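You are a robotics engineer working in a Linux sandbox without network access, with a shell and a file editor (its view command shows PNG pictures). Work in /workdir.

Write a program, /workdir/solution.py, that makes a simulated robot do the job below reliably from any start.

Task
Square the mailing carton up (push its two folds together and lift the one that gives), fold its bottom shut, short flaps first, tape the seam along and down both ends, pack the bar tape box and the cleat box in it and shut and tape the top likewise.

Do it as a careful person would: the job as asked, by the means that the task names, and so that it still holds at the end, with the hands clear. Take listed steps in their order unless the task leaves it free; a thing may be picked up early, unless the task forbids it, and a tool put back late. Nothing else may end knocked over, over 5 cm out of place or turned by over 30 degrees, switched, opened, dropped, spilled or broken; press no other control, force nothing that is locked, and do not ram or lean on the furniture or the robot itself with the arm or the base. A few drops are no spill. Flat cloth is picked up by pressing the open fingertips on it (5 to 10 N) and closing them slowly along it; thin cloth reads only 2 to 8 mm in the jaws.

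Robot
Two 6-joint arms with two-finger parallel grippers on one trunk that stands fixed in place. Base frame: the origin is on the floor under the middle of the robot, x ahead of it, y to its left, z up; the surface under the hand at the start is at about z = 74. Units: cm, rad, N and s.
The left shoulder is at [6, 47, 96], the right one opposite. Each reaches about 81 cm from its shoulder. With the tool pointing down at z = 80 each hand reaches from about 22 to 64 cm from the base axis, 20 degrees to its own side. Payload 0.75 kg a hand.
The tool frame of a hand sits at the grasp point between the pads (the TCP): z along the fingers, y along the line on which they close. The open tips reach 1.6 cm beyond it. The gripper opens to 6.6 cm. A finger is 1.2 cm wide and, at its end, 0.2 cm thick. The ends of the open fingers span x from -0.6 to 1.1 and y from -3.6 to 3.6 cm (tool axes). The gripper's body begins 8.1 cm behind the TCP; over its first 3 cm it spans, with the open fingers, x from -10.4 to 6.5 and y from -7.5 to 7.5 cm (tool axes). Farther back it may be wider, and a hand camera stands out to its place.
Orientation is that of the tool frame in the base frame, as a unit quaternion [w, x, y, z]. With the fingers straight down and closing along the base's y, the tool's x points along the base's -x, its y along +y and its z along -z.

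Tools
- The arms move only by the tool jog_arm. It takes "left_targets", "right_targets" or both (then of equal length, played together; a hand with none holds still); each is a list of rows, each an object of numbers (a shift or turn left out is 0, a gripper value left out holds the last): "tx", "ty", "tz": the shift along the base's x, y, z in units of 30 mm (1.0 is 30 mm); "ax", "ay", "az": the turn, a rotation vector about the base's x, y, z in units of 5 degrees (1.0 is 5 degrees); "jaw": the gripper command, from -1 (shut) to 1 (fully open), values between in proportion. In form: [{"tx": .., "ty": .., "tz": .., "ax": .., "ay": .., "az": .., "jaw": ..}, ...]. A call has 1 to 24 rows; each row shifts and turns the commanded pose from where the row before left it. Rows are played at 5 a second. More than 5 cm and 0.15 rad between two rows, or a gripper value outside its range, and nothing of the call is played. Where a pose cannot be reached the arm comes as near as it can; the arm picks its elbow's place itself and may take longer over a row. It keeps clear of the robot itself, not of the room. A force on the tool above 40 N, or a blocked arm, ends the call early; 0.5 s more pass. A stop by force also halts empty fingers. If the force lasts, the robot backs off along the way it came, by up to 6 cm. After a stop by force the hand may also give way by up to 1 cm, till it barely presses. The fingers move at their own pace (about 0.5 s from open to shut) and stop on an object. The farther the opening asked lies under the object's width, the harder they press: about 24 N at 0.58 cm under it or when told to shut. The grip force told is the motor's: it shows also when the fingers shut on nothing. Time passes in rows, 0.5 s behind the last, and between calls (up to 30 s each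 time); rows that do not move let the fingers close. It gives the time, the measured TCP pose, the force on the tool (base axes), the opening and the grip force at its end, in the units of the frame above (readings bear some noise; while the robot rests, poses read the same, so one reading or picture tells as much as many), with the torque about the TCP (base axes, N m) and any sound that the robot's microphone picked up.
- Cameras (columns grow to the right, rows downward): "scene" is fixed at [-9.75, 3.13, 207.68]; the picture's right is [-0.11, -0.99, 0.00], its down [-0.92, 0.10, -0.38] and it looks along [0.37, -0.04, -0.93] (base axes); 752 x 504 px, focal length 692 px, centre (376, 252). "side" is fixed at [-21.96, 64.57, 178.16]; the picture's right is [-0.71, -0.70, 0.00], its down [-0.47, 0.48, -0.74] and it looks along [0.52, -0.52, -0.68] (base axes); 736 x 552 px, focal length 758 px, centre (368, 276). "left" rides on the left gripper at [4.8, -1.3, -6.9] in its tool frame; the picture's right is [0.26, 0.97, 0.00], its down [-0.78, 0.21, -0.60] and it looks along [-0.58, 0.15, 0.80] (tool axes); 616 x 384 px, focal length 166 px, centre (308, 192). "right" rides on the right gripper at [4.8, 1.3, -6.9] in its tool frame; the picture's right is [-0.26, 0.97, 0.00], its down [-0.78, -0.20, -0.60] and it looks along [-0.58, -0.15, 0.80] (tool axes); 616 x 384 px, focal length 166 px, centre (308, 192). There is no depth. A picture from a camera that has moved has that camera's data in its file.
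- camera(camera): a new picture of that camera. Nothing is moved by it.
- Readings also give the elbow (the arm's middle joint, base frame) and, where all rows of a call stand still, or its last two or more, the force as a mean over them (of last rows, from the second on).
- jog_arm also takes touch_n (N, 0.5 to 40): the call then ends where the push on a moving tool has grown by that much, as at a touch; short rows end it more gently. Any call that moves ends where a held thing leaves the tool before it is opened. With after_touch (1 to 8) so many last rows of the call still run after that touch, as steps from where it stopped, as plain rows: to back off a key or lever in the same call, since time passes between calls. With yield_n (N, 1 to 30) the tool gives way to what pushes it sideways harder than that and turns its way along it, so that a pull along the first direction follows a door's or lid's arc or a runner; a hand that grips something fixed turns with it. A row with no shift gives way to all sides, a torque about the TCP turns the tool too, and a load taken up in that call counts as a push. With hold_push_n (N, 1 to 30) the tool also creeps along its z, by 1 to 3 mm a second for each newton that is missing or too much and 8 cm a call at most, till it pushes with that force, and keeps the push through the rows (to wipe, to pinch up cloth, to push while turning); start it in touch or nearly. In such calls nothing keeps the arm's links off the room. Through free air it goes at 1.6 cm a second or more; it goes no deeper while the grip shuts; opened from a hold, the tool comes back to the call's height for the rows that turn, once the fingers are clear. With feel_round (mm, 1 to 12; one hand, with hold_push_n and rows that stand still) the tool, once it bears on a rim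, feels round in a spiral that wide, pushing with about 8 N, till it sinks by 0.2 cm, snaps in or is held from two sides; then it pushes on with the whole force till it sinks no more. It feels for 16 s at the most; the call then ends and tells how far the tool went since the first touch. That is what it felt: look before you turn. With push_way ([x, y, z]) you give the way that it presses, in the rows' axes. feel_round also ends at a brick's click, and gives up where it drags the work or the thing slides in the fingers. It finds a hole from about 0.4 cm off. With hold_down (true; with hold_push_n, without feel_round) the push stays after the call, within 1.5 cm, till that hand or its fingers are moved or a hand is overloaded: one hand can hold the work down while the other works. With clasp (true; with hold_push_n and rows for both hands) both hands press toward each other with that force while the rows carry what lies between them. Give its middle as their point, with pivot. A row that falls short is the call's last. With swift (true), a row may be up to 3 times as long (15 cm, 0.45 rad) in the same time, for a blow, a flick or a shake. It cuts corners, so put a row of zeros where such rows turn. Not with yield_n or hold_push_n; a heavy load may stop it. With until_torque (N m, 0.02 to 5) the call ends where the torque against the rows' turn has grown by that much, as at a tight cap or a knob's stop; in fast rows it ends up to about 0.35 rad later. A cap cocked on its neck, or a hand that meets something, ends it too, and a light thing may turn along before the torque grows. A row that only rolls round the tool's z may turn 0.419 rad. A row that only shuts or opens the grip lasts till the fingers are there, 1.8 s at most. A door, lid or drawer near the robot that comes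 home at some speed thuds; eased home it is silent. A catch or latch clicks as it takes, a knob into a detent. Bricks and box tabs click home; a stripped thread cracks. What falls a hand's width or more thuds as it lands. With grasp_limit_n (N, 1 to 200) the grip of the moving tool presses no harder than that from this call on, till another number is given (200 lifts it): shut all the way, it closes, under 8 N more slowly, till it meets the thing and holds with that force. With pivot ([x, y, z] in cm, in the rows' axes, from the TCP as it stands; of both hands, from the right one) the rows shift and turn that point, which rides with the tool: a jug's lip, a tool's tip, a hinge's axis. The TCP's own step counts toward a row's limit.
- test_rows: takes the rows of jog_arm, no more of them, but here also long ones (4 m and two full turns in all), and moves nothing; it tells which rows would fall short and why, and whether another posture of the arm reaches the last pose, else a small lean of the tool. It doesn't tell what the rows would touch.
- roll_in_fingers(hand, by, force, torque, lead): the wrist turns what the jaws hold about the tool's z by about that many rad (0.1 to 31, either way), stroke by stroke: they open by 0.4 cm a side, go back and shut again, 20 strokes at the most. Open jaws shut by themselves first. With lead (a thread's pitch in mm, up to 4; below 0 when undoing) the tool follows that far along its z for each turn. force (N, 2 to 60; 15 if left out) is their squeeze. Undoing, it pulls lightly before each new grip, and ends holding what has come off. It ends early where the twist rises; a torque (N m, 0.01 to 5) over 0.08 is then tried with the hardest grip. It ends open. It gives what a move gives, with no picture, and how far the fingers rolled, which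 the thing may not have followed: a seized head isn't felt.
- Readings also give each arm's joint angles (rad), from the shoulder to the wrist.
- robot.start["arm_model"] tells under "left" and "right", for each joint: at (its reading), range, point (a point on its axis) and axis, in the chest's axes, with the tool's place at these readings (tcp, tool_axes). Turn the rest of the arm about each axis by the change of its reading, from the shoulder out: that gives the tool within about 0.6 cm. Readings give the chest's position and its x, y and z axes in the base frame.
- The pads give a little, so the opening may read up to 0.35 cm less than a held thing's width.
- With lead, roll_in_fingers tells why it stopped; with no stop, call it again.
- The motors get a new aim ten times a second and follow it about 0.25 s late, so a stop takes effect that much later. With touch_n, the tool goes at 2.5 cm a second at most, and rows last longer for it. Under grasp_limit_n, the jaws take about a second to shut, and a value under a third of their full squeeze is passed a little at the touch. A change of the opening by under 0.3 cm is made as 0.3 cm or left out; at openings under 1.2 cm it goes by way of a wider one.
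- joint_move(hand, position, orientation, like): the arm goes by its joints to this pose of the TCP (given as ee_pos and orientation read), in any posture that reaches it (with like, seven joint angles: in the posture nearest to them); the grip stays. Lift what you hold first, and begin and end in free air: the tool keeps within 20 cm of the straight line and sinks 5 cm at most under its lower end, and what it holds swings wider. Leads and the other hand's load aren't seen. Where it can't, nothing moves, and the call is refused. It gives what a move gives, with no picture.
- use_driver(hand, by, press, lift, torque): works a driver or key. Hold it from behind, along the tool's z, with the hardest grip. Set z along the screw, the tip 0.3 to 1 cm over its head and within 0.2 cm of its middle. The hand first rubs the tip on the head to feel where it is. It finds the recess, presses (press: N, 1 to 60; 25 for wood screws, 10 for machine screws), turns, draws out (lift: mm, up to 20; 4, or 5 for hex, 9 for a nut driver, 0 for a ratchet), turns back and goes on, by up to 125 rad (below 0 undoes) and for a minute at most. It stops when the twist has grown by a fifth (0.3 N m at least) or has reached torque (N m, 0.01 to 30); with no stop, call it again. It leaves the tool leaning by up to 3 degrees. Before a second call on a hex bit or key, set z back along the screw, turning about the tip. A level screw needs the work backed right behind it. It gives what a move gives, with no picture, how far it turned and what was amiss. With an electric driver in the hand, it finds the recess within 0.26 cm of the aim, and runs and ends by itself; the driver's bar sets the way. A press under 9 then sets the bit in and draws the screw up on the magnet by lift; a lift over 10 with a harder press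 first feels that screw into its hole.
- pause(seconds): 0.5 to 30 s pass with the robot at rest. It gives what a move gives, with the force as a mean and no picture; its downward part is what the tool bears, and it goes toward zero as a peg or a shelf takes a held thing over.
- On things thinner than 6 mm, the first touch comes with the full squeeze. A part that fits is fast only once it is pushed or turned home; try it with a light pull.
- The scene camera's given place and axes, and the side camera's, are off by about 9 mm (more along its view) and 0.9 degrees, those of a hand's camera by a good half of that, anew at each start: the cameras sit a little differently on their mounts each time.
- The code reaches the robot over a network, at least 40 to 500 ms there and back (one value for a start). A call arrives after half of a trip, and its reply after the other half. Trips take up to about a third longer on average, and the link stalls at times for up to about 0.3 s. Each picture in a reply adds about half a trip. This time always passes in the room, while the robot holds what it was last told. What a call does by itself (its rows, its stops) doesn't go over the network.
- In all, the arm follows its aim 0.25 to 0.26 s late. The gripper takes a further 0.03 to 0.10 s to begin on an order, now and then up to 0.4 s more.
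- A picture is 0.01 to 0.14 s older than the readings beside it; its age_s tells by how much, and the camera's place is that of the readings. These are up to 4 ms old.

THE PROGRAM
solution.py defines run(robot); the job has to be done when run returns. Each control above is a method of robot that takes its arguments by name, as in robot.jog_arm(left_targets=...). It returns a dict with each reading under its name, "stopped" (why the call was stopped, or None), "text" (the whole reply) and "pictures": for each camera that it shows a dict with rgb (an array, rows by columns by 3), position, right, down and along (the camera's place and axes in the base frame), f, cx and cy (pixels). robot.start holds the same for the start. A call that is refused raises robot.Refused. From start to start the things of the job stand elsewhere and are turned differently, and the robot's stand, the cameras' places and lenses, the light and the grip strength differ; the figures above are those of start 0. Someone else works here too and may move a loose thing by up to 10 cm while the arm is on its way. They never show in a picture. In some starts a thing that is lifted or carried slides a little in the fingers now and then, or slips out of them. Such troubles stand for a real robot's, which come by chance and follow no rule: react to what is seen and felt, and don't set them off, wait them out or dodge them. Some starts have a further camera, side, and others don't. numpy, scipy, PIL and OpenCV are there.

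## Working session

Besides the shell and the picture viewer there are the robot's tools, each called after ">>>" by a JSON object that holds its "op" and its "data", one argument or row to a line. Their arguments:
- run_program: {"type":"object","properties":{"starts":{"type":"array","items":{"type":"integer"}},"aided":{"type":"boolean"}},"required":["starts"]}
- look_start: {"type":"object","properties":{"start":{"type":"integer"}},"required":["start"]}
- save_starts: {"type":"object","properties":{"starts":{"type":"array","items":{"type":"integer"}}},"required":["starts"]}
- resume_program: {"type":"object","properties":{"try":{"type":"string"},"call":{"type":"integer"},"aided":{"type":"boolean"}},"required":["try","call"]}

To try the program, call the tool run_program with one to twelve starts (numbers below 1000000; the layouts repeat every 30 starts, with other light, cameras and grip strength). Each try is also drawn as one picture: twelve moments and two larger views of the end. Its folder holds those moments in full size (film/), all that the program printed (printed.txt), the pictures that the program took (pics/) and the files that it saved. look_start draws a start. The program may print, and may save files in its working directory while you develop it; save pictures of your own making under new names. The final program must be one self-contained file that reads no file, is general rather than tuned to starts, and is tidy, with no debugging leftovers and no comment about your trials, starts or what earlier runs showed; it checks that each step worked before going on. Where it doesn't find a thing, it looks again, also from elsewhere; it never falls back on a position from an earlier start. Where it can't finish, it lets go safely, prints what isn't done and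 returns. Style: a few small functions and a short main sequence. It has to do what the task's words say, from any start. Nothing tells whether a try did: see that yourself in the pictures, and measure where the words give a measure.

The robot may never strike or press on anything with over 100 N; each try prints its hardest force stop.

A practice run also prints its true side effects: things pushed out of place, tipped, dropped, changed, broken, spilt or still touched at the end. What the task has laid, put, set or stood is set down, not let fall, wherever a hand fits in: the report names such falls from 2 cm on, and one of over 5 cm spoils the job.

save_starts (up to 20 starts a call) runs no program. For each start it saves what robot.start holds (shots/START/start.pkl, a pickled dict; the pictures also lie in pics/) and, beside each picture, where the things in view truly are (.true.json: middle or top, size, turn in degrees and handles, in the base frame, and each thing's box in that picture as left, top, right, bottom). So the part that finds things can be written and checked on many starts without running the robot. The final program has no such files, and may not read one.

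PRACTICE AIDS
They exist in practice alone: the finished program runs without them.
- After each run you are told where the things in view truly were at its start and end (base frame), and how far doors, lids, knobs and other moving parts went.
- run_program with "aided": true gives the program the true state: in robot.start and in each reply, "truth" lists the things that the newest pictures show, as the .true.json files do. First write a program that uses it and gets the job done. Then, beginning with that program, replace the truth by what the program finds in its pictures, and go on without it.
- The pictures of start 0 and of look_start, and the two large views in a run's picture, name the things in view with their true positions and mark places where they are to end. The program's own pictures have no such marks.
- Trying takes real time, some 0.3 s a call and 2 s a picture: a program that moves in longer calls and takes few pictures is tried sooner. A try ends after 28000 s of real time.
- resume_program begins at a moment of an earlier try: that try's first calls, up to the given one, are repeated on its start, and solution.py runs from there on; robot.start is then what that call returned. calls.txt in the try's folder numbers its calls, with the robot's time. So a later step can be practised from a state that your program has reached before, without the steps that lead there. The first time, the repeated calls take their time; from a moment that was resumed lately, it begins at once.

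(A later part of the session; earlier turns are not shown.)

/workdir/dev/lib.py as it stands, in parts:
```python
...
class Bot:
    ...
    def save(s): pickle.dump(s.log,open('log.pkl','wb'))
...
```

>>> {"op": "run_program", "data": {
  "starts": [4001,4007,4009,4013,4014,4015,4016,4017,4018,4026,4024,4022]
}}

```text
start 4001: the program ran to its end; ended at 1080 s after 426 calls; force stops 0; side effects: none; picture: runs/137_start4001/film.png
truly, at the start (base frame, cm): mailing carton middle [55.3, -20.6, 74.2], turned -108.0 degrees; bar tape box middle [57.0, 7.0, 76.5], turned -90.0 degrees; mailing carton inside top [51.0, -19.3, 81.3], turned -108.0 degrees; cleat box middle [45.2, 4.6, 75.5], turned -107.0 degrees; mailing carton back bottom flap middle [42.7, -31.3, 75.1], turned to 0.0 degrees (shut 90.0, open 0.0); mailing carton right bottom flap middle [42.2, -34.3, 74.4], turned to -0.0 degrees (shut 90.0, open 0.0); mailing carton back wall middle [51.0, -33.9, 75.1], turned to 178.0 degrees (shut 90.0, open 0.0); mailing carton right wall middle [50.0, -36.8, 74.4], turned to 2.0 degrees (shut 90.0, open 0.0); mailing carton left bottom flap middle [48.3, -15.2, 74.8], turned to 0.0 degrees (shut 90.0, open 0.0); mailing carton front bottom flap middle [47.0, -18.0, 74.2], turned to 0.0 degrees (shut 90.0, open 0.0); mailing carton back top flap middle [59.2, -36.6, 75.1], turned to 0.0 degrees (shut 90.0, open 0.0); mailing carton left wall middle [56.2, -17.8, 74.8], turned to 2.0 degrees (shut 90.0, open 0.0); red tape gun middle [49.0, -57.9, 76.9], turned 10.0 degrees; mailing carton front top flap middle [63.5, -23.3, 74.2], turned to 0.0 degrees (shut 90.0, open 0.0); mailing carton left top flap middle [64.0, -20.3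, 74.8], turned to 0.0 degrees (shut 90.0, open 0.0)
truly, at the end (base frame, cm): mailing carton middle [39.0, -24.8, 79.2], turned 171.0 degrees; bar tape box middle [39.2, -17.2, 77.0], turned 81.0 degrees; cleat box middle [44.4, -16.8, 76.2], turned 81.0 degrees; mailing carton front top flap middle [39.5, -21.3, 84.3], turned to 90.3 degrees (shut 90.0, open 0.0); mailing carton right top flap middle [33.2, -16.5, 83.9], turned to 90.9 degrees (shut 90.0, open 0.0); mailing carton left top flap middle [46.3, -18.8, 83.9], turned to 90.4 degrees (shut 90.0, open 0.0); mailing carton back top flap middle [40.0, -14.1, 84.3], turned to 90.4 degrees (shut 90.0, open 0.0); mailing carton right wall middle [29.7, -16.1, 79.2], turned to 87.5 degrees (shut 90.0, open 0.0); mailing carton front bottom flap middle [39.5, -21.3, 74.2], turned to 90.0 degrees (shut 90.0, open 0.0); mailing carton right bottom flap middle [33.2, -16.5, 74.5], turned to 89.7 degrees (shut 90.0, open 0.0); mailing carton left wall middle [49.8, -19.2, 79.2], turned to 87.5 degrees (shut 90.0, open 0.0); red tape gun middle [48.8, -58.0, 76.9], turned 9.0 degrees; mailing carton left bottom flap middle [46.3, -18.8, 74.5], turned to 89.7 degrees (shut 90.0, open 0.0); mailing carton back wall middle [40.6, -10.6, 79.2], turned to 92.5 degrees (shut 90.0, open 0.0); mailing carton back bottom flap middle [40.0, -14.1, 74.2], turned to 90.0 degrees (shut 90.0, open 0.0)
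truly, parts that move: mailing carton back bottom flap turns from 90 (shut) to 0 (open) degrees: 0 at the start, -1.9 to 90.4 on the way, 90 at the end; mailing carton right bottom flap turns from 90 (shut) to 0 (open) degrees: -0 at the start, -0 to 155.7 on the way, 89.7 at the end; mailing carton back wall turns from 90 (shut) to 0 (open) degrees: 178 at the start, 45 to 178 on the way, 92.5 at the end; mailing carton right wall turns from 90 (shut) to 0 (open) degrees: 2 at the start, 2 to 135 on the way, 87.5 at the end; mailing carton left bottom flap turns from 90 (shut) to 0 (open) degrees: 0 at the start, 0 to 155.9 on the way, 89.7 at the end; mailing carton front bottom flap turns from 90 (shut) to 0 (open) degrees: 0 at the start, -1.8 to 90.5 on the way, 90 at the end; mailing carton back top flap turns from 90 (shut) to 0 (open) degrees: 0 at the start, -1.9 to 90.4 on the way, 90.4 at the end; mailing carton left wall turns from 90 (shut) to 0 (open) degrees: 2 at the start, 2 to 135 on the way, 87.5 at the end
Done.

start 4007: the program ran to its end; ended at 1086 s after 427 calls; force stops 0; side effects: none; picture: runs/137_start4007/film.png
truly, at the start (base frame, cm): mailing carton middle [51.0, -11.0, 74.2], turned -100.0 degrees; bar tape box middle [52.0, 12.0, 76.5], turned -90.0 degrees; mailing carton inside top [46.6, -10.3, 81.3], turned -100.0 degrees; cleat box middle [42.0, 9.4, 75.5], turned -103.0 degrees; mailing carton back bottom flap middle [40.1, -23.3, 75.1], turned to 0.0 degrees (shut 90.0, open 0.0); mailing carton front bottom flap middle [42.5, -9.5, 74.2], turned to 0.0 degrees (shut 90.0, open 0.0); mailing carton left bottom flap middle [43.4, -6.6, 74.8], turned to 0.0 degrees (shut 90.0, open 0.0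); mailing carton back wall middle [48.6, -24.8, 75.1], turned to 178.0 degrees (shut 90.0, open 0.0); mailing carton left wall middle [51.5, -8.1, 74.8], turned to 2.0 degrees (shut 90.0, open 0.0); mailing carton back top flap middle [57.1, -26.3, 75.1], turned to 0.0 degrees (shut 90.0, open 0.0); mailing carton left top flap middle [59.6, -9.5, 74.8], turned to 0.0 degrees (shut 90.0, open 0.0); mailing carton front top flap middle [59.5, -12.5, 74.2], turned to 0.0 degrees (shut 90.0, open 0.0)
truly, at the end (base frame, cm): mailing carton middle [37.0, -24.8, 79.2], turned 175.0 degrees; bar tape box middle [36.6, -17.4, 77.0], turned 85.0 degrees; cleat box middle [41.9, -15.8, 76.2], turned 85.0 degrees; mailing carton front top flap middle [37.3, -21.2, 84.3], turned to 90.3 degrees (shut 90.0, open 0.0); mailing carton right top flap middle [30.8, -16.9, 83.8], turned to 91.4 degrees (shut 90.0, open 0.0); mailing carton left top flap middle [44.0, -18.3, 83.9], turned to 90.5 degrees (shut 90.0, open 0.0); mailing carton back top flap middle [37.4, -14.0, 84.3], turned to 90.4 degrees (shut 90.0, open 0.0); mailing carton right wall middle [27.2, -16.7, 79.2], turned to 87.5 degrees (shut 90.0, open 0.0); mailing carton front bottom flap middle [37.3, -21.2, 74.2], turned to 90.0 degrees (shut 90.0, open 0.0); red tape gun middle [50.4, -50.8, 76.9], turned 6.0 degrees; mailing carton left wall middle [47.5, -18.5, 79.2], turned to 87.5 degrees (shut 90.0, open 0.0); mailing carton right bottom flap middle [30.8, -16.9, 74.5], turned to 89.7 degrees (shut 90.0, open 0.0); mailing carton left bottom flap middle [44.0, -18.3, 74.5], turned to 89.7 degrees (shut 90.0, open 0.0); mailing carton back wall middle [37.7, -10.4, 79.2], turned to 92.5 degrees (shut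 90.0, open 0.0); mailing carton back bottom flap middle [37.4, -14.0, 74.2], turned to 90.0 degrees (shut 90.0, open 0.0)
truly, parts that move: mailing carton back bottom flap turns from 90 (shut) to 0 (open) degrees: 0 at the start, -1.4 to 90.4 on the way, 90 at the end; mailing carton front bottom flap turns from 90 (shut) to 0 (open) degrees: 0 at the start, -1.9 to 90.6 on the way, 90 at the end; mailing carton left bottom flap turns from 90 (shut) to 0 (open) degrees: 0 at the start, 0 to 154.6 on the way, 89.7 at the end; mailing carton back wall turns from 90 (shut) to 0 (open) degrees: 178 at the start, 45 to 178 on the way, 92.5 at the end; mailing carton left wall turns from 90 (shut) to 0 (open) degrees: 2 at the start, 2 to 135 on the way, 87.5 at the end; mailing carton back top flap turns from 90 (shut) to 0 (open) degrees: 0 at the start, -2.4 to 90.4 on the way, 90.4 at the end; mailing carton left top flap turns from 90 (shut) to 0 (open) degrees: 0 at the start, 0 to 149.6 on the way, 90.5 at the end; mailing carton front top flap turns from 90 (shut) to 0 (open) degrees: 0 at the start, -5.9 to 90.5 on the way, 90.3 at the end
Done.

start 4009: the program ran to its end; ended at 1161 s after 426 calls; force stops 0; side effects: none; picture: runs/137_start4009/film.png
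truly, at the start (base frame, cm): mailing carton middle [44.4, -11.8, 74.2], turned -91.0 degrees; bar tape box middle [57.0, 7.0, 76.5], turned -90.0 degrees; mailing carton inside top [40.0, -11.8, 81.3], turned -91.0 degrees; cleat box middle [45.3, 8.2, 75.5], turned -93.0 degrees; mailing carton back bottom flap middle [35.7, -25.7, 75.1], turned to 0.0 degrees (shut 90.0, open 0.0); mailing carton back wall middle [44.3, -25.8, 75.1], turned to 178.0 degrees (shut 90.0, open 0.0); mailing carton front bottom flap middle [35.8, -11.8, 74.2], turned to 0.0 degrees (shut 90.0, open 0.0); mailing carton left bottom flap middle [36.2, -8.8, 74.8], turned to 0.0 degrees (shut 90.0, open 0.0); mailing carton left wall middle [44.5, -8.8, 74.8], turned to 2.0 degrees (shut 90.0, open 0.0); mailing carton back top flap middle [52.9, -25.9, 75.1], turned to 0.0 degrees (shut 90.0, open 0.0); mailing carton front top flap middle [53.1, -11.9, 74.2], turned to 0.0 degrees (shut 90.0, open 0.0); mailing carton left top flap middle [52.7, -8.9, 74.8], turned to 0.0 degrees (shut 90.0, open 0.0); red tape gun middle [49.8, -54.0, 76.9], turned 7.0 degrees
truly, at the end (base frame, cm): mailing carton middle [39.2, -24.3, 79.2], turned 175.0 degrees; bar tape box middle [38.6, -16.7, 77.0], turned 87.0 degrees; mailing carton inside top [39.8, -17.2, 74.8], turned 175.0 degrees; cleat box middle [43.8, -15.7, 76.2], turned 86.0 degrees; mailing carton front top flap middle [39.5, -20.7, 84.3], turned to 90.2 degrees (shut 90.0, open 0.0); mailing carton right top flap middle [32.9, -16.4, 83.9], turned to 90.5 degrees (shut 90.0, open 0.0); mailing carton left top flap middle [46.1, -17.8, 83.9], turned to 90.2 degrees (shut 90.0, open 0.0); mailing carton back top flap middle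 [39.5, -13.5, 84.3], turned to 90.3 degrees (shut 90.0, open 0.0); mailing carton right wall middle [29.4, -16.3, 79.2], turned to 87.2 degrees (shut 90.0, open 0.0); mailing carton front bottom flap middle [39.5, -20.7, 74.2], turned to 90.0 degrees (shut 90.0, open 0.0); red tape gun middle [49.9, -54.1, 76.9], turned 7.0 degrees; mailing carton right bottom flap middle [32.9, -16.4, 74.5], turned to 89.7 degrees (shut 90.0, open 0.0); mailing carton left wall middle [49.7, -17.9, 79.2], turned to 87.2 degrees (shut 90.0, open 0.0); mailing carton left bottom flap middle [46.1, -17.8, 74.5], turned to 89.7 degrees (shut 90.0, open 0.0); mailing carton back wall middle [39.8, -9.9, 79.2], turned to 92.8 degrees (shut 90.0, open 0.0); mailing carton back bottom flap middle [39.5, -13.5, 74.2], turned to 90.0 degrees (shut 90.0, open 0.0)
truly, parts that move: mailing carton back bottom flap turns from 90 (shut) to 0 (open) degrees: 0 at the start, -1.9 to 90.4 on the way, 90 at the end; mailing carton back wall turns from 90 (shut) to 0 (open) degrees: 178 at the start, 45 to 178 on the way, 92.8 at the end; mailing carton front bottom flap turns from 90 (shut) to 0 (open) degrees: 0 at the start, -1.8 to 90.5 on the way, 90 at the end; mailing carton left bottom flap turns from 90 (shut) to 0 (open) degrees: 0 at the start, 0 to 154.2 on the way, 89.7 at the end; mailing carton left wall turns from 90 (shut) to 0 (open) degrees: 2 at the start, 2 to 135 on the way, 87.2 at the end; mailing carton back top flap turns from 90 (shut) to 0 (open) degrees: 0 at the start, -2 to 90.3 on the way, 90.3 at the end; mailing carton front top flap turns from 90 (shut) to 0 (open) degrees: 0 at the start, -6.7 to 90.4 on the way, 90.2 at the end; mailing carton left top flap turns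 from 90 (shut) to 0 (open) degrees: 0 at the start, 0 to 149.7 on the way, 90.2 at the end
Done.

start 4013: the program ran to its end; ended at 1116 s after 431 calls; force stops 0; side effects: none; picture: runs/137_start4013/film.png
truly, at the start (base frame, cm): mailing carton middle [39.8, -17.2, 74.2], turned -15.0 degrees; bar tape box middle [52.0, 12.0, 76.5], turned -90.0 degrees; mailing carton inside top [38.7, -21.5, 81.3], turned -15.0 degrees; cleat box middle [38.1, 9.2, 75.5], turned -41.0 degrees; mailing carton left bottom flap middle [34.8, -24.4, 74.8], turned to 0.0 degrees (shut 90.0, open 0.0); mailing carton front bottom flap middle [37.6, -25.5, 74.2], turned to 0.0 degrees (shut 90.0, open 0.0); mailing carton left wall middle [36.9, -16.4, 74.8], turned to 2.0 degrees (shut 90.0, open 0.0); mailing carton back bottom flap middle [51.1, -29.2, 75.1], turned to 0.0 degrees (shut 90.0, open 0.0); mailing carton left top flap middle [39.0, -8.5, 74.8], turned to 0.0 degrees (shut 90.0, open 0.0); mailing carton back wall middle [53.3, -20.8, 75.1], turned to 178.0 degrees (shut 90.0, open 0.0); mailing carton front top flap middle [42.1, -8.9, 74.2], turned to 0.0 degrees (shut 90.0, open 0.0); mailing carton back top flap middle [55.6, -12.5, 75.1], turned to 0.0 degrees (shut 90.0, open 0.0); red tape gun middle [48.0, -53.2, 76.9], turned 17.0 degrees
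truly, at the end (base frame, cm): mailing carton middle [37.4, -25.3, 79.2], turned 173.0 degrees; bar tape box middle [37.4, -17.5, 77.0], turned 82.0 degrees; mailing carton inside top [38.4, -18.2, 74.8], turned 173.0 degrees; cleat box middle [42.8, -17.1, 76.2], turned 79.0 degrees; mailing carton front top flap middle [37.9, -21.8, 84.3], turned to 90.7 degrees (shut 90.0, open 0.0); mailing carton right top flap middle [31.7, -17.3, 83.3], turned to 99.2 degrees (shut 90.0, open 0.0); mailing carton left top flap middle [44.9, -19.1, 83.5], turned to 96.4 degrees (shut 90.0, open 0.0); mailing carton back top flap middle [38.6, -14.6, 84.3], turned to 90.9 degrees (shut 90.0, open 0.0); mailing carton right wall middle [28.2, -16.9, 79.2], turned to 89.1 degrees (shut 90.0, open 0.0); mailing carton front bottom flap middle [37.9, -21.8, 74.2], turned to 90.0 degrees (shut 90.0, open 0.0); red tape gun middle [48.3, -53.2, 76.9], turned 17.0 degrees; mailing carton right bottom flap middle [31.7, -17.3, 74.5], turned to 89.7 degrees (shut 90.0, open 0.0); mailing carton left wall middle [48.4, -19.5, 79.2], turned to 89.1 degrees (shut 90.0, open 0.0); mailing carton left bottom flap middle [44.8, -19.1, 74.5], turned to 89.7 degrees (shut 90.0, open 0.0); mailing carton back wall middle [39.1, -11.0, 79.2], turned to 90.9 degrees (shut 90.0, open 0.0); mailing carton back bottom flap middle [38.6, -14.6, 74.2], turned to 90.0 degrees (shut 90.0, open 0.0)
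truly, parts that move: mailing carton left bottom flap turns from 90 (shut) to 0 (open) degrees: 0 at the start, 0 to 156 on the way, 89.7 at the end; mailing carton front bottom flap turns from 90 (shut) to 0 (open) degrees: 0 at the start, -2.2 to 91 on the way, 90 at the end; mailing carton left wall turns from 90 (shut) to 0 (open) degrees: 2 at the start, 2 to 135 on the way, 89.1 at the end; mailing carton back bottom flap turns from 90 (shut) to 0 (open) degrees: 0 at the start, -1.7 to 90.8 on the way, 90 at the end; mailing carton left top flap turns from 90 (shut) to 0 (open) degrees: 0 at the start, 0 to 149.1 on the way, 96.4 at the end; mailing carton back wall turns from 90 (shut) to 0 (open) degrees: 178 at the start, 45 to 178 on the way, 90.9 at the end; mailing carton front top flap turns from 90 (shut) to 0 (open) degrees: 0 at the start, -6.8 to 91.1 on the way, 90.7 at the end; mailing carton back top flap turns from 90 (shut) to 0 (open) degrees: 0 at the start, -1.5 to 90.9 on the way, 90.9 at the end
Done.

start 4014: the program ran to its end; ended at 1058 s after 429 calls; force stops 0; side effects: none; picture: runs/137_start4014/film.png
truly, at the start (base frame, cm): bar tape box middle [52.0, 17.0, 76.5], turned -90.0 degrees; mailing carton inside top [40.6, -10.6, 81.3], turned -71.0 degrees; cleat box middle [41.8, 22.7, 75.5], turned 11.0 degrees; mailing carton left bottom flap middle [36.1, -8.9, 74.8], turned to 0.0 degrees (shut 90.0, open 0.0); mailing carton front bottom flap middle [36.6, -11.9, 74.2], turned to 0.0 degrees (shut 90.0, open 0.0); mailing carton back bottom flap middle [41.1, -25.2, 75.1], turned to 0.0 degrees (shut 90.0, open 0.0); mailing carton left wall middle [43.9, -6.3, 74.8], turned to 2.0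 degrees (shut 90.0, open 0.0); mailing carton right bottom flap middle [42.5, -27.9, 74.4], turned to -0.0 degrees (shut 90.0, open 0.0); mailing carton back wall middle [49.3, -22.4, 75.1], turned to 178.0 degrees (shut 90.0, open 0.0); mailing carton right wall middle [50.3, -25.3, 74.4], turned to 2.0 degrees (shut 90.0, open 0.0); mailing carton left top flap middle [51.7, -3.7, 74.8], turned to 0.0 degrees (shut 90.0, open 0.0); mailing carton front top flap middle [53.0, -6.4, 74.2], turned to 0.0 degrees (shut 90.0, open 0.0); mailing carton back top flap middle [57.5, -19.6, 75.1], turned to 0.0 degrees (shut 90.0, open 0.0); mailing carton right top flap middle [58.1, -22.6, 74.4], turned to -0.0 degrees (shut 90.0, open 0.0)
truly, at the end (base frame, cm): mailing carton middle [38.2, -24.6, 79.2], turned 173.0 degrees; bar tape box middle [38.0, -17.1, 77.0], turned 85.0 degrees; mailing carton inside top [39.0, -17.5, 74.8], turned 173.0 degrees; cleat box middle [43.2, -15.8, 76.2], turned 85.0 degrees; mailing carton front top flap middle [38.6, -21.1, 84.3], turned to 90.3 degrees (shut 90.0, open 0.0); mailing carton right top flap middle [32.2, -16.6, 83.8], turned to 91.6 degrees (shut 90.0, open 0.0); mailing carton left top flap middle [45.3, -18.4, 83.9], turned to 90.7 degrees (shut 90.0, open 0.0); mailing carton back top flap middle [38.9, -13.9, 84.3], turned to 90.4 degrees (shut 90.0, open 0.0); mailing carton right wall middle [28.7, -16.3, 79.2], turned to 87.8 degrees (shut 90.0, open 0.0); mailing carton front bottom flap middle [38.6, -21.1, 74.2], turned to 90.0 degrees (shut 90.0, open 0.0); red tape gun middle [49.5, -51.6, 76.9], turned 20.0 degrees; mailing carton right bottom flap middle [32.2, -16.6, 74.5], turned to 89.7 degrees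 (shut 90.0, open 0.0); mailing carton left wall middle [48.9, -18.7, 79.2], turned to 87.8 degrees (shut 90.0, open 0.0); mailing carton left bottom flap middle [45.3, -18.4, 74.5], turned to 89.7 degrees (shut 90.0, open 0.0); mailing carton back wall middle [39.4, -10.3, 79.2], turned to 92.2 degrees (shut 90.0, open 0.0); mailing carton back bottom flap middle [38.9, -13.9, 74.2], turned to 90.0 degrees (shut 90.0, open 0.0)
truly, parts that move: mailing carton left bottom flap turns from 90 (shut) to 0 (open) degrees: 0 at the start, 0 to 155.9 on the way, 89.7 at the end; mailing carton front bottom flap turns from 90 (shut) to 0 (open) degrees: 0 at the start, -1.8 to 90.5 on the way, 90 at the end; mailing carton back bottom flap turns from 90 (shut) to 0 (open) degrees: 0 at the start, -1.8 to 90.4 on the way, 90 at the end; mailing carton left wall turns from 90 (shut) to 0 (open) degrees: 2 at the start, 2 to 135 on the way, 87.8 at the end; mailing carton right bottom flap turns from 90 (shut) to 0 (open) degrees: -0 at the start, -0 to 154.9 on the way, 89.7 at the end; mailing carton back wall turns from 90 (shut) to 0 (open) degrees: 178 at the start, 45 to 178 on the way, 92.2 at the end; mailing carton right wall turns from 90 (shut) to 0 (open) degrees: 2 at the start, 2 to 135 on the way, 87.8 at the end; mailing carton left top flap turns from 90 (shut) to 0 (open) degrees: 0 at the start, 0 to 149.7 on the way, 90.7 at the end
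Done.

start 4015: the program ran to its end; ended at 1110 s after 440 calls; force stops 0; side effects: none; picture: runs/137_start4015/film.png
truly, at the start (base frame, cm): mailing carton middle [49.4, -16.8, 74.2], turned -57.0 degrees; bar tape box middle [57.0, 17.0, 76.5], turned -90.0 degrees; mailing carton inside top [45.6, -19.2, 81.3], turned -57.0 degrees; cleat box middle [45.6, 15.2, 75.5], turned -66.0 degrees; mailing carton left bottom flap middle [40.8, -18.7, 74.8], turned to 0.0 degrees (shut 90.0, open 0.0); mailing carton front bottom flap middle [42.1, -21.5, 74.2], turned to 0.0 degrees (shut 90.0, open 0.0); mailing carton left wall middle [47.8, -14.3, 74.8], turned to 2.0 degrees (shut 90.0, open 0.0); mailing carton back bottom flap middle [49.7, -33.3, 75.1], turned to 0.0 degrees (shut 90.0, open 0.0); mailing carton back wall middle [56.9, -28.6, 75.1], turned to 178.0 degrees (shut 90.0, open 0.0); mailing carton left top flap middle [54.7, -9.9, 74.8], turned to 0.0 degrees (shut 90.0, open 0.0); mailing carton front top flap middle [56.7, -12.2, 74.2], turned to 0.0 degrees (shut 90.0, open 0.0); mailing carton back top flap middle [64.2, -24.0, 75.1], turned to 0.0 degrees (shut 90.0, open 0.0); red tape gun middle [50.2, -52.1, 76.9], turned 21.0 degrees
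truly, at the end (base frame, cm): mailing carton middle [38.3, -24.8, 79.2], turned 174.0 degrees; bar tape box middle [38.2, -17.0, 77.0], turned 83.0 degrees; mailing carton inside top [39.1, -17.7, 74.8], turned 174.0 degrees; cleat box middle [43.4, -16.4, 76.2], turned 83.0 degrees; mailing carton front top flap middle [38.7, -21.3, 84.3], turned to 90.3 degrees (shut 90.0, open 0.0); mailing carton right top flap middle [32.3, -16.9, 83.8], turned to 92.4 degrees (shut 90.0, open 0.0); mailing carton left top flap middle [45.5, -18.5, 83.8], turned to 91.1 degrees (shut 90.0, open 0.0); mailing carton back top flap middle [39.1, -14.0, 84.3], turned to 90.4 degrees (shut 90.0, open 0.0); mailing carton right wall middle [28.8, -16.6, 79.2], turned to 88.1 degrees (shut 90.0, open 0.0); mailing carton front bottom flap middle [38.7, -21.3, 74.2], turned to 90.0 degrees (shut 90.0, open 0.0); red tape gun middle [50.8, -52.2, 76.9], turned 21.0 degrees; mailing carton right bottom flap middle [32.3, -16.9, 74.5], turned to 89.7 degrees (shut 90.0, open 0.0); mailing carton left wall middle [49.0, -18.7, 79.2], turned to 88.1 degrees (shut 90.0, open 0.0); mailing carton left bottom flap middle [45.5, -18.4, 74.5], turned to 89.7 degrees (shut 90.0, open 0.0); mailing carton back wall middle [39.4, -10.5, 79.2], turned to 91.9 degrees (shut 90.0, open 0.0); mailing carton back bottom flap middle [39.1, -14.0, 74.2], turned to 90.0 degrees (shut 90.0, open 0.0)
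truly, parts that move: mailing carton left bottom flap turns from 90 (shut) to 0 (open) degrees: 0 at the start, 0 to 152.6 on the way, 89.7 at the end; mailing carton front bottom flap turns from 90 (shut) to 0 (open) degrees: 0 at the start, -1.9 to 90.7 on the way, 90 at the end; mailing carton left wall turns from 90 (shut) to 0 (open) degrees: 2 at the start, 2 to 135 on the way, 88.1 at the end; mailing carton back bottom flap turns from 90 (shut) to 0 (open) degrees: 0 at the start, -1.4 to 90.5 on the way, 90 at the end; mailing carton back wall turns from 90 (shut) to 0 (open) degrees: 178 at the start, 45 to 178 on the way, 91.9 at the end; mailing carton left top flap turns from 90 (shut) to 0 (open) degrees: 0 at the start, 0 to 149.7 on the way, 91.1 at the end; mailing carton front top flap turns from 90 (shut) to 0 (open) degrees: 0 at the start, -6.9 to 90.6 on the way, 90.3 at the end; mailing carton back top flap turns from 90 (shut) to 0 (open) degrees: 0 at the start, -1.5 to 90.5 on the way, 90.4 at the end
Done.

start 4016: the program ran to its end; ended at 989 s after 416 calls; force stops 0; side effects: none; picture: runs/137_start4016/film.png
truly, at the start (base frame, cm): mailing carton middle [40.7, -19.4, 74.2], turned -84.0 degrees; bar tape box middle [52.0, 12.0, 76.5], turned -90.0 degrees; mailing carton inside top [36.2, -19.8, 81.3], turned -84.0 degrees; cleat box middle [37.4, 12.2, 75.5], turned -111.0 degrees; mailing carton left bottom flap middle [32.2, -17.2, 74.8], turned to 0.0 degrees (shut 90.0, open 0.0); mailing carton front bottom flap middle [32.1, -20.3, 74.2], turned to 0.0 degrees (shut 90.0, open 0.0); mailing carton back bottom flap middle [33.5, -34.2, 75.1], turned to 0.0 degrees (shut 90.0, open 0.0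); mailing carton left wall middle [40.4, -16.4, 74.8], turned to 2.0 degrees (shut 90.0, open 0.0); mailing carton back wall middle [42.1, -33.3, 75.1], turned to 178.0 degrees (shut 90.0, open 0.0); mailing carton right bottom flap middle [34.2, -37.1, 74.4], turned to -0.0 degrees (shut 90.0, open 0.0); mailing carton right wall middle [42.4, -36.3, 74.4], turned to 2.0 degrees (shut 90.0, open 0.0); mailing carton left top flap middle [48.6, -15.6, 74.8], turned to 0.0 degrees (shut 90.0, open 0.0); mailing carton front top flap middle [49.3, -18.5, 74.2], turned to 0.0 degrees (shut 90.0, open 0.0); mailing carton back top flap middle [50.7, -32.5, 75.1], turned to 0.0 degrees (shut 90.0, open 0.0); mailing carton right top flap middle [50.6, -35.5, 74.4], turned to -0.0 degrees (shut 90.0, open 0.0); red tape gun middle [46.0, -53.0, 76.9], turned 10.0 degrees
truly, at the end (base frame, cm): mailing carton middle [37.6, -25.1, 79.2], turned 173.0 degrees; bar tape box middle [37.4, -17.5, 77.0], turned 82.0 degrees; mailing carton inside top [38.4, -18.0, 74.8], turned 173.0 degrees; cleat box middle [42.6, -17.0, 76.2], turned 82.0 degrees; mailing carton front top flap middle [38.0, -21.6, 84.3], turned to 90.3 degrees (shut 90.0, open 0.0); mailing carton right top flap middle [31.6, -17.1, 83.8], turned to 92.2 degrees (shut 90.0, open 0.0); mailing carton left top flap middle [44.7, -18.8, 83.9], turned to 90.8 degrees (shut 90.0, open 0.0); mailing carton back top flap middle [38.3, -14.4, 84.3], turned to 90.4 degrees (shut 90.0, open 0.0); mailing carton right wall middle [28.0, -16.8, 79.2], turned to 87.9 degrees (shut 90.0, open 0.0); red tape gun middle [46.4, -53.5, 76.9], turned 9.0 degrees; mailing carton front bottom flap middle [38.0, -21.6, 74.2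], turned to 90.0 degrees (shut 90.0, open 0.0); mailing carton left wall middle [48.3, -19.1, 79.2], turned to 87.9 degrees (shut 90.0, open 0.0); mailing carton right bottom flap middle [31.6, -17.1, 74.5], turned to 89.7 degrees (shut 90.0, open 0.0); mailing carton left bottom flap middle [44.7, -18.8, 74.5], turned to 89.7 degrees (shut 90.0, open 0.0); mailing carton back wall middle [38.7, -10.8, 79.2], turned to 92.1 degrees (shut 90.0, open 0.0); mailing carton back bottom flap middle [38.3, -14.4, 74.2], turned to 90.0 degrees (shut 90.0, open 0.0)
truly, parts that move: mailing carton left bottom flap turns from 90 (shut) to 0 (open) degrees: 0 at the start, 0 to 154.5 on the way, 89.7 at the end; mailing carton front bottom flap turns from 90 (shut) to 0 (open) degrees: 0 at the start, -2.2 to 90.6 on the way, 90 at the end; mailing carton back bottom flap turns from 90 (shut) to 0 (open) degrees: 0 at the start, -1.6 to 90.4 on the way, 90 at the end; mailing carton left wall turns from 90 (shut) to 0 (open) degrees: 2 at the start, 2 to 135 on the way, 87.9 at the end; mailing carton back wall turns from 90 (shut) to 0 (open) degrees: 178 at the start, 45 to 178 on the way, 92.1 at the end; mailing carton right bottom flap turns from 90 (shut) to 0 (open) degrees: -0 at the start, -0 to 156.1 on the way, 89.7 at the end; mailing carton right wall turns from 90 (shut) to 0 (open) degrees: 2 at the start, 2 to 135 on the way, 87.9 at the end; mailing carton left top flap turns from 90 (shut) to 0 (open) degrees: 0 at the start, 0 to 149.5 on the way, 90.8 at the end
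Done.

start 4017: the program ran to its end; ended at 1038 s after 427 calls; force stops 0; side effects: none; picture: runs/137_start4017/film.png
truly, at the start (base frame, cm): mailing carton middle [43.6, -12.6, 74.2], turned -71.0 degrees; bar tape box middle [52.0, 7.0, 76.5], turned -90.0 degrees; mailing carton inside top [39.3, -14.1, 81.3], turned -71.0 degrees; cleat box middle [39.2, 6.4, 75.5], turned 109.0 degrees; mailing carton back bottom flap middle [39.9, -28.6, 75.1], turned to 0.0 degrees (shut 90.0, open 0.0); mailing carton front bottom flap middle [35.4, -15.4, 74.2], turned to 0.0 degrees (shut 90.0, open 0.0); mailing carton left bottom flap middle [34.8, -12.4, 74.8], turned to 0.0 degrees (shut 90.0, open 0.0); mailing carton back wall middle [48.1, -25.9, 75.1], turned to 178.0 degrees (shut 90.0, open 0.0); mailing carton left wall middle [42.6, -9.8, 74.8], turned to 2.0 degrees (shut 90.0, open 0.0); mailing carton back top flap middle [56.2, -23.1, 75.1], turned to 0.0 degrees (shut 90.0, open 0.0); mailing carton left top flap middle [50.4, -7.1, 74.8], turned to 0.0 degrees (shut 90.0, open 0.0); mailing carton front top flap middle [51.7, -9.8, 74.2], turned to 0.0 degrees (shut 90.0, open 0.0)
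truly, at the end (base frame, cm): mailing carton middle [37.8, -25.3, 79.2], turned 174.0 degrees; bar tape box middle [37.7, -17.3, 77.0], turned 84.0 degrees; mailing carton inside top [38.6, -18.2, 74.8], turned 174.0 degrees; cleat box middle [43.9, -17.3, 76.2], turned -99.0 degrees; mailing carton front top flap middle [38.2, -21.8, 84.2], turned to 90.9 degrees (shut 90.0, open 0.0); mailing carton right top flap middle [31.9, -17.5, 83.3], turned to 100.6 degrees (shut 90.0, open 0.0); mailing carton left top flap middle [45.2, -18.9, 83.4], turned to 98.9 degrees (shut 90.0, open 0.0); mailing carton back top flap middle [38.9, -14.6, 84.2], turned to 91.0 degrees (shut 90.0, open 0.0); mailing carton right wall middle [28.4, -17.1, 79.2], turned to 89.6 degrees (shut 90.0, open 0.0); mailing carton front bottom flap middle [38.2, -21.8, 74.2], turned to 90.0 degrees (shut 90.0, open 0.0); mailing carton right bottom flap middle [32.0, -17.5, 74.5], turned to 89.7 degrees (shut 90.0, open 0.0); mailing carton left wall middle [48.7, -19.3, 79.2], turned to 89.6 degrees (shut 90.0, open 0.0); red tape gun middle [48.7, -56.8, 76.9], turned 19.0 degrees; mailing carton left bottom flap middle [45.1, -18.9, 74.5], turned to 89.7 degrees (shut 90.0, open 0.0); mailing carton back wall middle [39.3, -11.1, 79.2], turned to 90.4 degrees (shut 90.0, open 0.0); mailing carton back bottom flap middle [38.9, -14.6, 74.2], turned to 90.0 degrees (shut 90.0, open 0.0)
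truly, parts that move: mailing carton back bottom flap turns from 90 (shut) to 0 (open) degrees: 0 at the start, -1.7 to 90.8 on the way, 90 at the end; mailing carton front bottom flap turns from 90 (shut) to 0 (open) degrees: 0 at the start, -3.2 to 90.9 on the way, 90 at the end; mailing carton left bottom flap turns from 90 (shut) to 0 (open) degrees: 0 at the start, 0 to 146.2 on the way, 89.7 at the end; mailing carton back wall turns from 90 (shut) to 0 (open) degrees: 178 at the start, 45 to 178 on the way, 90.4 at the end; mailing carton left wall turns from 90 (shut) to 0 (open) degrees: 2 at the start, 2 to 135 on the way, 89.6 at the end; mailing carton back top flap turns from 90 (shut) to 0 (open) degrees: 0 at the start, -0.8 to 91.1 on the way, 91 at the end; mailing carton left top flap turns from 90 (shut) to 0 (open) degrees: 0 at the start, 0 to 149.2 on the way, 98.9 at the end; mailing carton front top flap turns from 90 (shut) to 0 (open) degrees: 0 at the start, -6.2 to 91.2 on the way, 90.9 at the end
Done.

start 4018: the program ran to its end; ended at 1114 s after 426 calls; force stops 0; side effects: none; picture: runs/137_start4018/film.png
truly, at the start (base frame, cm): mailing carton middle [46.0, -20.7, 74.2], turned -82.0 degrees; bar tape box middle [52.0, 12.0, 76.5], turned -90.0 degrees; mailing carton inside top [41.6, -21.2, 81.3], turned -82.0 degrees; cleat box middle [38.6, 17.2, 75.5], turned -127.0 degrees; mailing carton back bottom flap middle [39.3, -35.7, 75.1], turned to 0.0 degrees (shut 90.0, open 0.0); mailing carton front bottom flap middle [37.4, -21.8, 74.2], turned to 0.0 degrees (shut 90.0, open 0.0); mailing carton left bottom flap middle [37.4, -18.8, 74.8], turned to 0.0 degrees (shut 90.0, open 0.0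); mailing carton back wall middle [47.9, -34.5, 75.1], turned to 178.0 degrees (shut 90.0, open 0.0); mailing carton left wall middle [45.6, -17.7, 74.8], turned to 2.0 degrees (shut 90.0, open 0.0); mailing carton left top flap middle [53.8, -16.6, 74.8], turned to 0.0 degrees (shut 90.0, open 0.0); mailing carton back top flap middle [56.4, -33.4, 75.1], turned to 0.0 degrees (shut 90.0, open 0.0); mailing carton front top flap middle [54.6, -19.5, 74.2], turned to 0.0 degrees (shut 90.0, open 0.0); red tape gun middle [48.7, -53.0, 76.9], turned 13.0 degrees
truly, at the end (base frame, cm): mailing carton middle [38.0, -25.1, 79.2], turned 175.0 degrees; bar tape box middle [37.6, -17.4, 77.0], turned 83.0 degrees; cleat box middle [42.9, -16.2, 76.2], turned 82.0 degrees; mailing carton front top flap middle [38.3, -21.5, 84.3], turned to 90.4 degrees (shut 90.0, open 0.0); mailing carton right top flap middle [31.8, -17.2, 83.7], turned to 93.0 degrees (shut 90.0, open 0.0); mailing carton left top flap middle [45.0, -18.5, 83.8], turned to 91.4 degrees (shut 90.0, open 0.0); mailing carton back top flap middle [38.5, -14.3, 84.3], turned to 90.5 degrees (shut 90.0, open 0.0); mailing carton right wall middle [28.2, -17.0, 79.2], turned to 88.3 degrees (shut 90.0, open 0.0); red tape gun middle [48.4, -53.1, 76.9], turned 12.0 degrees; mailing carton front bottom flap middle [38.3, -21.5, 74.2], turned to 90.0 degrees (shut 90.0, open 0.0); mailing carton right bottom flap middle [31.8, -17.2, 74.5], turned to 89.7 degrees (shut 90.0, open 0.0); mailing carton left wall middle [48.5, -18.7, 79.2], turned to 88.3 degrees (shut 90.0, open 0.0); mailing carton left bottom flap middle [45.0, -18.5, 74.5], turned to 89.7 degrees (shut 90.0, open 0.0); mailing carton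 back wall middle [38.8, -10.7, 79.2], turned to 91.7 degrees (shut 90.0, open 0.0); mailing carton back bottom flap middle [38.5, -14.3, 74.2], turned to 90.0 degrees (shut 90.0, open 0.0)
truly, parts that move: mailing carton back bottom flap turns from 90 (shut) to 0 (open) degrees: 0 at the start, -1.8 to 90.5 on the way, 90 at the end; mailing carton front bottom flap turns from 90 (shut) to 0 (open) degrees: 0 at the start, -1.7 to 90.7 on the way, 90 at the end; mailing carton left bottom flap turns from 90 (shut) to 0 (open) degrees: 0 at the start, 0 to 156 on the way, 89.7 at the end; mailing carton back wall turns from 90 (shut) to 0 (open) degrees: 178 at the start, 45 to 178 on the way, 91.7 at the end; mailing carton left wall turns from 90 (shut) to 0 (open) degrees: 2 at the start, 2 to 135 on the way, 88.3 at the end; mailing carton left top flap turns from 90 (shut) to 0 (open) degrees: 0 at the start, 0 to 149.7 on the way, 91.4 at the end; mailing carton back top flap turns from 90 (shut) to 0 (open) degrees: 0 at the start, -1.2 to 90.5 on the way, 90.5 at the end; mailing carton front top flap turns from 90 (shut) to 0 (open) degrees: 0 at the start, -6.8 to 90.6 on the way, 90.4 at the end
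Done.

start 4026: the program ran to its end; ended at 1029 s after 427 calls; force stops 0; side effects: none; picture: runs/137_start4026/film.png
truly, at the start (base frame, cm): mailing carton middle [45.0, -13.0, 74.2], turned -90.0 degrees; bar tape box middle [52.0, 12.0, 76.5], turned -90.0 degrees; mailing carton inside top [40.5, -13.0, 81.3], turned -90.0 degrees; cleat box middle [38.5, 6.8, 75.5], turned 5.0 degrees; mailing carton back bottom flap middle [36.4, -27.0, 75.1], turned to 0.0 degrees (shut 90.0, open 0.0); mailing carton back wall middle [45.0, -27.0, 75.1], turned to 178.0 degrees (shut 90.0, open 0.0); mailing carton back top flap middle [53.6, -27.0, 75.1], turned to 0.0 degrees (shut 90.0, open 0.0); mailing carton front bottom flap middle [36.4, -13.0, 74.2], turned to 0.0 degrees (shut 90.0, open 0.0); mailing carton left bottom flap middle [36.8, -10.0, 74.8], turned to 0.0 degrees (shut 90.0, open 0.0); mailing carton left wall middle [45.0, -10.0, 74.8], turned to 2.0 degrees (shut 90.0, open 0.0); mailing carton front top flap middle [53.6, -13.0, 74.2], turned to 0.0 degrees (shut 90.0, open 0.0); mailing carton left top flap middle [53.2, -10.0, 74.8], turned to 0.0 degrees (shut 90.0, open 0.0); red tape gun middle [46.0, -53.0, 76.9], turned 10.0 degrees
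truly, at the end (base frame, cm): mailing carton middle [37.9, -25.2, 79.2], turned 173.0 degrees; bar tape box middle [37.5, -17.8, 77.1], turned 84.0 degrees; mailing carton inside top [38.7, -18.1, 74.8], turned 173.0 degrees; cleat box middle [42.8, -16.8, 76.2], turned 82.0 degrees; mailing carton front top flap middle [38.3, -21.6, 84.3], turned to 90.4 degrees (shut 90.0, open 0.0); mailing carton right top flap middle [32.0, -17.2, 83.7], turned to 93.7 degrees (shut 90.0, open 0.0); mailing carton left top flap middle [45.1, -18.9, 83.8], turned to 92.2 degrees (shut 90.0, open 0.0); mailing carton back top flap middle [38.8, -14.4, 84.3], turned to 90.5 degrees (shut 90.0, open 0.0); mailing carton right wall middle [28.4, -16.8, 79.2], turned to 88.7 degrees (shut 90.0, open 0.0); red tape gun middle [46.3, -53.1, 76.9], turned 9.0 degrees; mailing carton front bottom flap middle [38.3, -21.6, 74.2], turned to 90.0 degrees (shut 90.0, open 0.0); mailing carton right bottom flap middle [32.0, -17.2, 74.5], turned to 89.7 degrees (shut 90.0, open 0.0); mailing carton left wall middle [48.7, -19.2, 79.2], turned to 88.7 degrees (shut 90.0, open 0.0); mailing carton left bottom flap middle [45.1, -18.9, 74.5], turned to 89.7 degrees (shut 90.0, open 0.0); mailing carton back wall middle [39.3, -10.9, 79.2], turned to 91.3 degrees (shut 90.0, open 0.0); mailing carton back bottom flap middle [38.8, -14.4, 74.2], turned to 90.0 degrees (shut 90.0, open 0.0)
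truly, parts that move: mailing carton back bottom flap turns from 90 (shut) to 0 (open) degrees: 0 at the start, -1.5 to 90.6 on the way, 90 at the end; mailing carton back wall turns from 90 (shut) to 0 (open) degrees: 178 at the start, 45 to 178 on the way, 91.3 at the end; mailing carton back top flap turns from 90 (shut) to 0 (open) degrees: 0 at the start, -1.6 to 90.6 on the way, 90.5 at the end; mailing carton front bottom flap turns from 90 (shut) to 0 (open) degrees: 0 at the start, -1.8 to 90.9 on the way, 90 at the end; mailing carton left bottom flap turns from 90 (shut) to 0 (open) degrees: 0 at the start, 0 to 156.9 on the way, 89.7 at the end; mailing carton left wall turns from 90 (shut) to 0 (open) degrees: 2 at the start, 2 to 135 on the way, 88.7 at the end; mailing carton front top flap turns from 90 (shut) to 0 (open) degrees: 0 at the start, -6.6 to 90.7 on the way, 90.4 at the end; mailing carton left top flap turns from 90 (shut) to 0 (open) degrees: 0 at the start, 0 to 149.6 on the way, 92.2 at the end
Done.

start 4024: the program ran to its end; ended at 1013 s after 426 calls; force stops 0; side effects: none; picture: runs/137_start4024/film.png
truly, at the start (base frame, cm): bar tape box middle [52.0, 12.0, 76.5], turned -90.0 degrees; mailing carton inside top [34.8, -11.8, 81.3], turned -80.0 degrees; cleat box middle [39.2, 14.9, 75.5], turned 95.0 degrees; mailing carton back bottom flap middle [33.1, -26.3, 75.1], turned to 0.0 degrees (shut 90.0, open 0.0); mailing carton back wall middle [41.6, -24.8, 75.1], turned to 178.0 degrees (shut 90.0, open 0.0); mailing carton right bottom flap middle [34.0, -29.2, 74.4], turned to -0.0 degrees (shut 90.0, open 0.0); mailing carton front bottom flap middle [30.6, -12.5, 74.2], turned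 to 0.0 degrees (shut 90.0, open 0.0); mailing carton left bottom flap middle [30.5, -9.5, 74.8], turned to 0.0 degrees (shut 90.0, open 0.0); mailing carton back top flap middle [50.1, -23.3, 75.1], turned to 0.0 degrees (shut 90.0, open 0.0); mailing carton left wall middle [38.6, -8.0, 74.8], turned to 2.0 degrees (shut 90.0, open 0.0); mailing carton front top flap middle [47.6, -9.5, 74.2], turned to 0.0 degrees (shut 90.0, open 0.0); mailing carton left top flap middle [46.7, -6.6, 74.8], turned to 0.0 degrees (shut 90.0, open 0.0); red tape gun middle [47.8, -50.4, 76.9], turned 17.0 degrees
truly, at the end (base frame, cm): mailing carton middle [38.1, -25.1, 79.2], turned 172.0 degrees; bar tape box middle [38.1, -17.6, 77.0], turned 82.0 degrees; mailing carton inside top [39.1, -18.0, 74.8], turned 172.0 degrees; cleat box middle [43.3, -16.7, 76.2], turned -98.0 degrees; mailing carton front top flap middle [38.6, -21.6, 84.3], turned to 90.3 degrees (shut 90.0, open 0.0); mailing carton right top flap middle [32.3, -17.0, 83.8], turned to 92.1 degrees (shut 90.0, open 0.0); mailing carton left top flap middle [45.4, -19.0, 83.9], turned to 90.9 degrees (shut 90.0, open 0.0); mailing carton back top flap middle [39.1, -14.4, 84.3], turned to 90.4 degrees (shut 90.0, open 0.0); mailing carton right wall middle [28.8, -16.6, 79.2], turned to 88.0 degrees (shut 90.0, open 0.0); red tape gun middle [48.4, -50.3, 76.9], turned 17.0 degrees; mailing carton front bottom flap middle [38.6, -21.6, 74.2], turned to 90.0 degrees (shut 90.0, open 0.0); mailing carton right bottom flap middle [32.3, -17.0, 74.5], turned to 89.7 degrees (shut 90.0, open 0.0); mailing carton left wall middle [49.0, -19.3, 79.2], turned to 88.0 degrees (shut 90.0, open 0.0); mailing carton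 left bottom flap middle [45.4, -19.0, 74.5], turned to 89.7 degrees (shut 90.0, open 0.0); mailing carton back wall middle [39.6, -10.8, 79.2], turned to 92.0 degrees (shut 90.0, open 0.0); mailing carton back bottom flap middle [39.1, -14.4, 74.2], turned to 90.0 degrees (shut 90.0, open 0.0)
truly, parts that move: mailing carton back bottom flap turns from 90 (shut) to 0 (open) degrees: 0 at the start, -1.5 to 90.5 on the way, 90 at the end; mailing carton back wall turns from 90 (shut) to 0 (open) degrees: 178 at the start, 45 to 178 on the way, 92 at the end; mailing carton right bottom flap turns from 90 (shut) to 0 (open) degrees: -0 at the start, -0 to 156.8 on the way, 89.7 at the end; mailing carton front bottom flap turns from 90 (shut) to 0 (open) degrees: 0 at the start, -2 to 90.6 on the way, 90 at the end; mailing carton left bottom flap turns from 90 (shut) to 0 (open) degrees: 0 at the start, -0.1 to 156.7 on the way, 89.7 at the end; mailing carton back top flap turns from 90 (shut) to 0 (open) degrees: 0 at the start, -1.3 to 90.4 on the way, 90.4 at the end; mailing carton left wall turns from 90 (shut) to 0 (open) degrees: 2 at the start, 2 to 135 on the way, 88 at the end; mailing carton front top flap turns from 90 (shut) to 0 (open) degrees: 0 at the start, -6.9 to 90.6 on the way, 90.3 at the end
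Done.

start 4022: the program ran to its end; ended at 1105 s after 425 calls; force stops 0; side effects: none; picture: runs/137_start4022/film.png
truly, at the start (base frame, cm): mailing carton middle [48.8, -20.3, 74.2], turned -132.0 degrees; bar tape box middle [52.0, 12.0, 76.5], turned -90.0 degrees; mailing carton inside top [45.5, -17.3, 81.3], turned -132.0 degrees; cleat box middle [43.0, 13.3, 75.5], turned -97.0 degrees; mailing carton back bottom flap middle [33.1, -24.9, 75.1], turned to 0.0 degrees (shut 90.0, open 0.0); mailing carton right bottom flap middle [31.4, -27.4, 74.4], turned to -0.0 degrees (shut 90.0, open 0.0); mailing carton back wall middle [39.5, -30.7, 75.1], turned to 178.0 degrees (shut 90.0, open 0.0); mailing carton front bottom flap middle [42.4, -14.5, 74.2], turned to 0.0 degrees (shut 90.0, open 0.0); mailing carton left bottom flap middle [44.7, -12.5, 74.8], turned to 0.0 degrees (shut 90.0, open 0.0); mailing carton back top flap middle [45.9, -36.4, 75.1], turned to 0.0 degrees (shut 90.0, open 0.0); mailing carton left wall middle [50.9, -18.0, 74.8], turned to 2.0 degrees (shut 90.0, open 0.0); mailing carton front top flap middle [55.3, -26.0, 74.2], turned to 0.0 degrees (shut 90.0, open 0.0); mailing carton left top flap middle [57.0, -23.5, 74.8], turned to 0.0 degrees (shut 90.0, open 0.0)
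truly, at the end (base frame, cm): mailing carton middle [37.2, -25.4, 79.2], turned 172.0 degrees; bar tape box middle [37.6, -17.7, 77.0], turned 81.0 degrees; mailing carton inside top [38.1, -18.3, 74.8], turned 172.0 degrees; cleat box middle [42.9, -17.1, 76.2], turned 83.0 degrees; mailing carton front top flap middle [37.6, -21.9, 84.3], turned to 90.3 degrees (shut 90.0, open 0.0); mailing carton right top flap middle [31.3, -17.3, 83.8], turned to 91.4 degrees (shut 90.0, open 0.0); mailing carton left top flap middle [44.4, -19.3, 83.9], turned to 90.6 degrees (shut 90.0, open 0.0); mailing carton back top flap middle [38.1, -14.7, 84.3], turned to 90.4 degrees (shut 90.0, open 0.0); mailing carton right wall middle [27.8, -16.9, 79.2], turned to 87.8 degrees (shut 90.0, open 0.0); mailing carton front bottom flap middle [37.6, -21.9, 74.2], turned to 90.0 degrees (shut 90.0, open 0.0); mailing carton right bottom flap middle [31.3, -17.3, 74.5], turned to 89.7 degrees (shut 90.0, open 0.0); mailing carton left wall middle [48.0, -19.7, 79.2], turned to 87.8 degrees (shut 90.0, open 0.0); red tape gun middle [47.8, -57.8, 76.9], turned 24.0 degrees; mailing carton left bottom flap middle [44.4, -19.3, 74.5], turned to 89.7 degrees (shut 90.0, open 0.0); mailing carton back wall middle [38.6, -11.1, 79.2], turned to 92.2 degrees (shut 90.0, open 0.0); mailing carton back bottom flap middle [38.1, -14.7, 74.2], turned to 90.0 degrees (shut 90.0, open 0.0)
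truly, parts that move: mailing carton back bottom flap turns from 90 (shut) to 0 (open) degrees: 0 at the start, -1.9 to 90.4 on the way, 90 at the end; mailing carton right bottom flap turns from 90 (shut) to 0 (open) degrees: -0 at the start, -0 to 157.3 on the way, 89.7 at the end; mailing carton back wall turns from 90 (shut) to 0 (open) degrees: 178 at the start, 45 to 178 on the way, 92.2 at the end; mailing carton front bottom flap turns from 90 (shut) to 0 (open) degrees: 0 at the start, -2.7 to 90.6 on the way, 90 at the end; mailing carton left bottom flap turns from 90 (shut) to 0 (open) degrees: 0 at the start, 0 to 152.6 on the way, 89.7 at the end; mailing carton back top flap turns from 90 (shut) to 0 (open) degrees: 0 at the start, -1.2 to 90.4 on the way, 90.4 at the end; mailing carton left wall turns from 90 (shut) to 0 (open) degrees: 2 at the start, 2 to 135 on the way, 87.8 at the end; mailing carton front top flap turns from 90 (shut) to 0 (open) degrees: 0 at the start, -6.6 to 90.5 on the way, 90.3 at the end
Done.
```

```bash
cd /workdir && md5sum solution.py hist/final_137.py runs/137_start4022/solution.py && cat runs/137*/printed.txt | sort | uniq -c && dev/tp 137 >/dev/null && python3 -c "
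from PIL import Image
im=Image.open('m.png'); print(im.size); h=im.size[1]//2
im.crop((0,0,1540,h)).save('m1.png'); im.crop((0,h,1540,2*h)).save('m2.png')"; grep -nE "open\(|truth|debug|pickle|import os|sys\." solution.py
```

```text
cbf2d99b35be16a48c30d53bb43ff965  solution.py
cbf2d99b35be16a48c30d53bb43ff965  hist/final_137.py
cbf2d99b35be16a48c30d53bb43ff965  runs/137_start4022/solution.py
     12 Done.
(1540, 2640)
```

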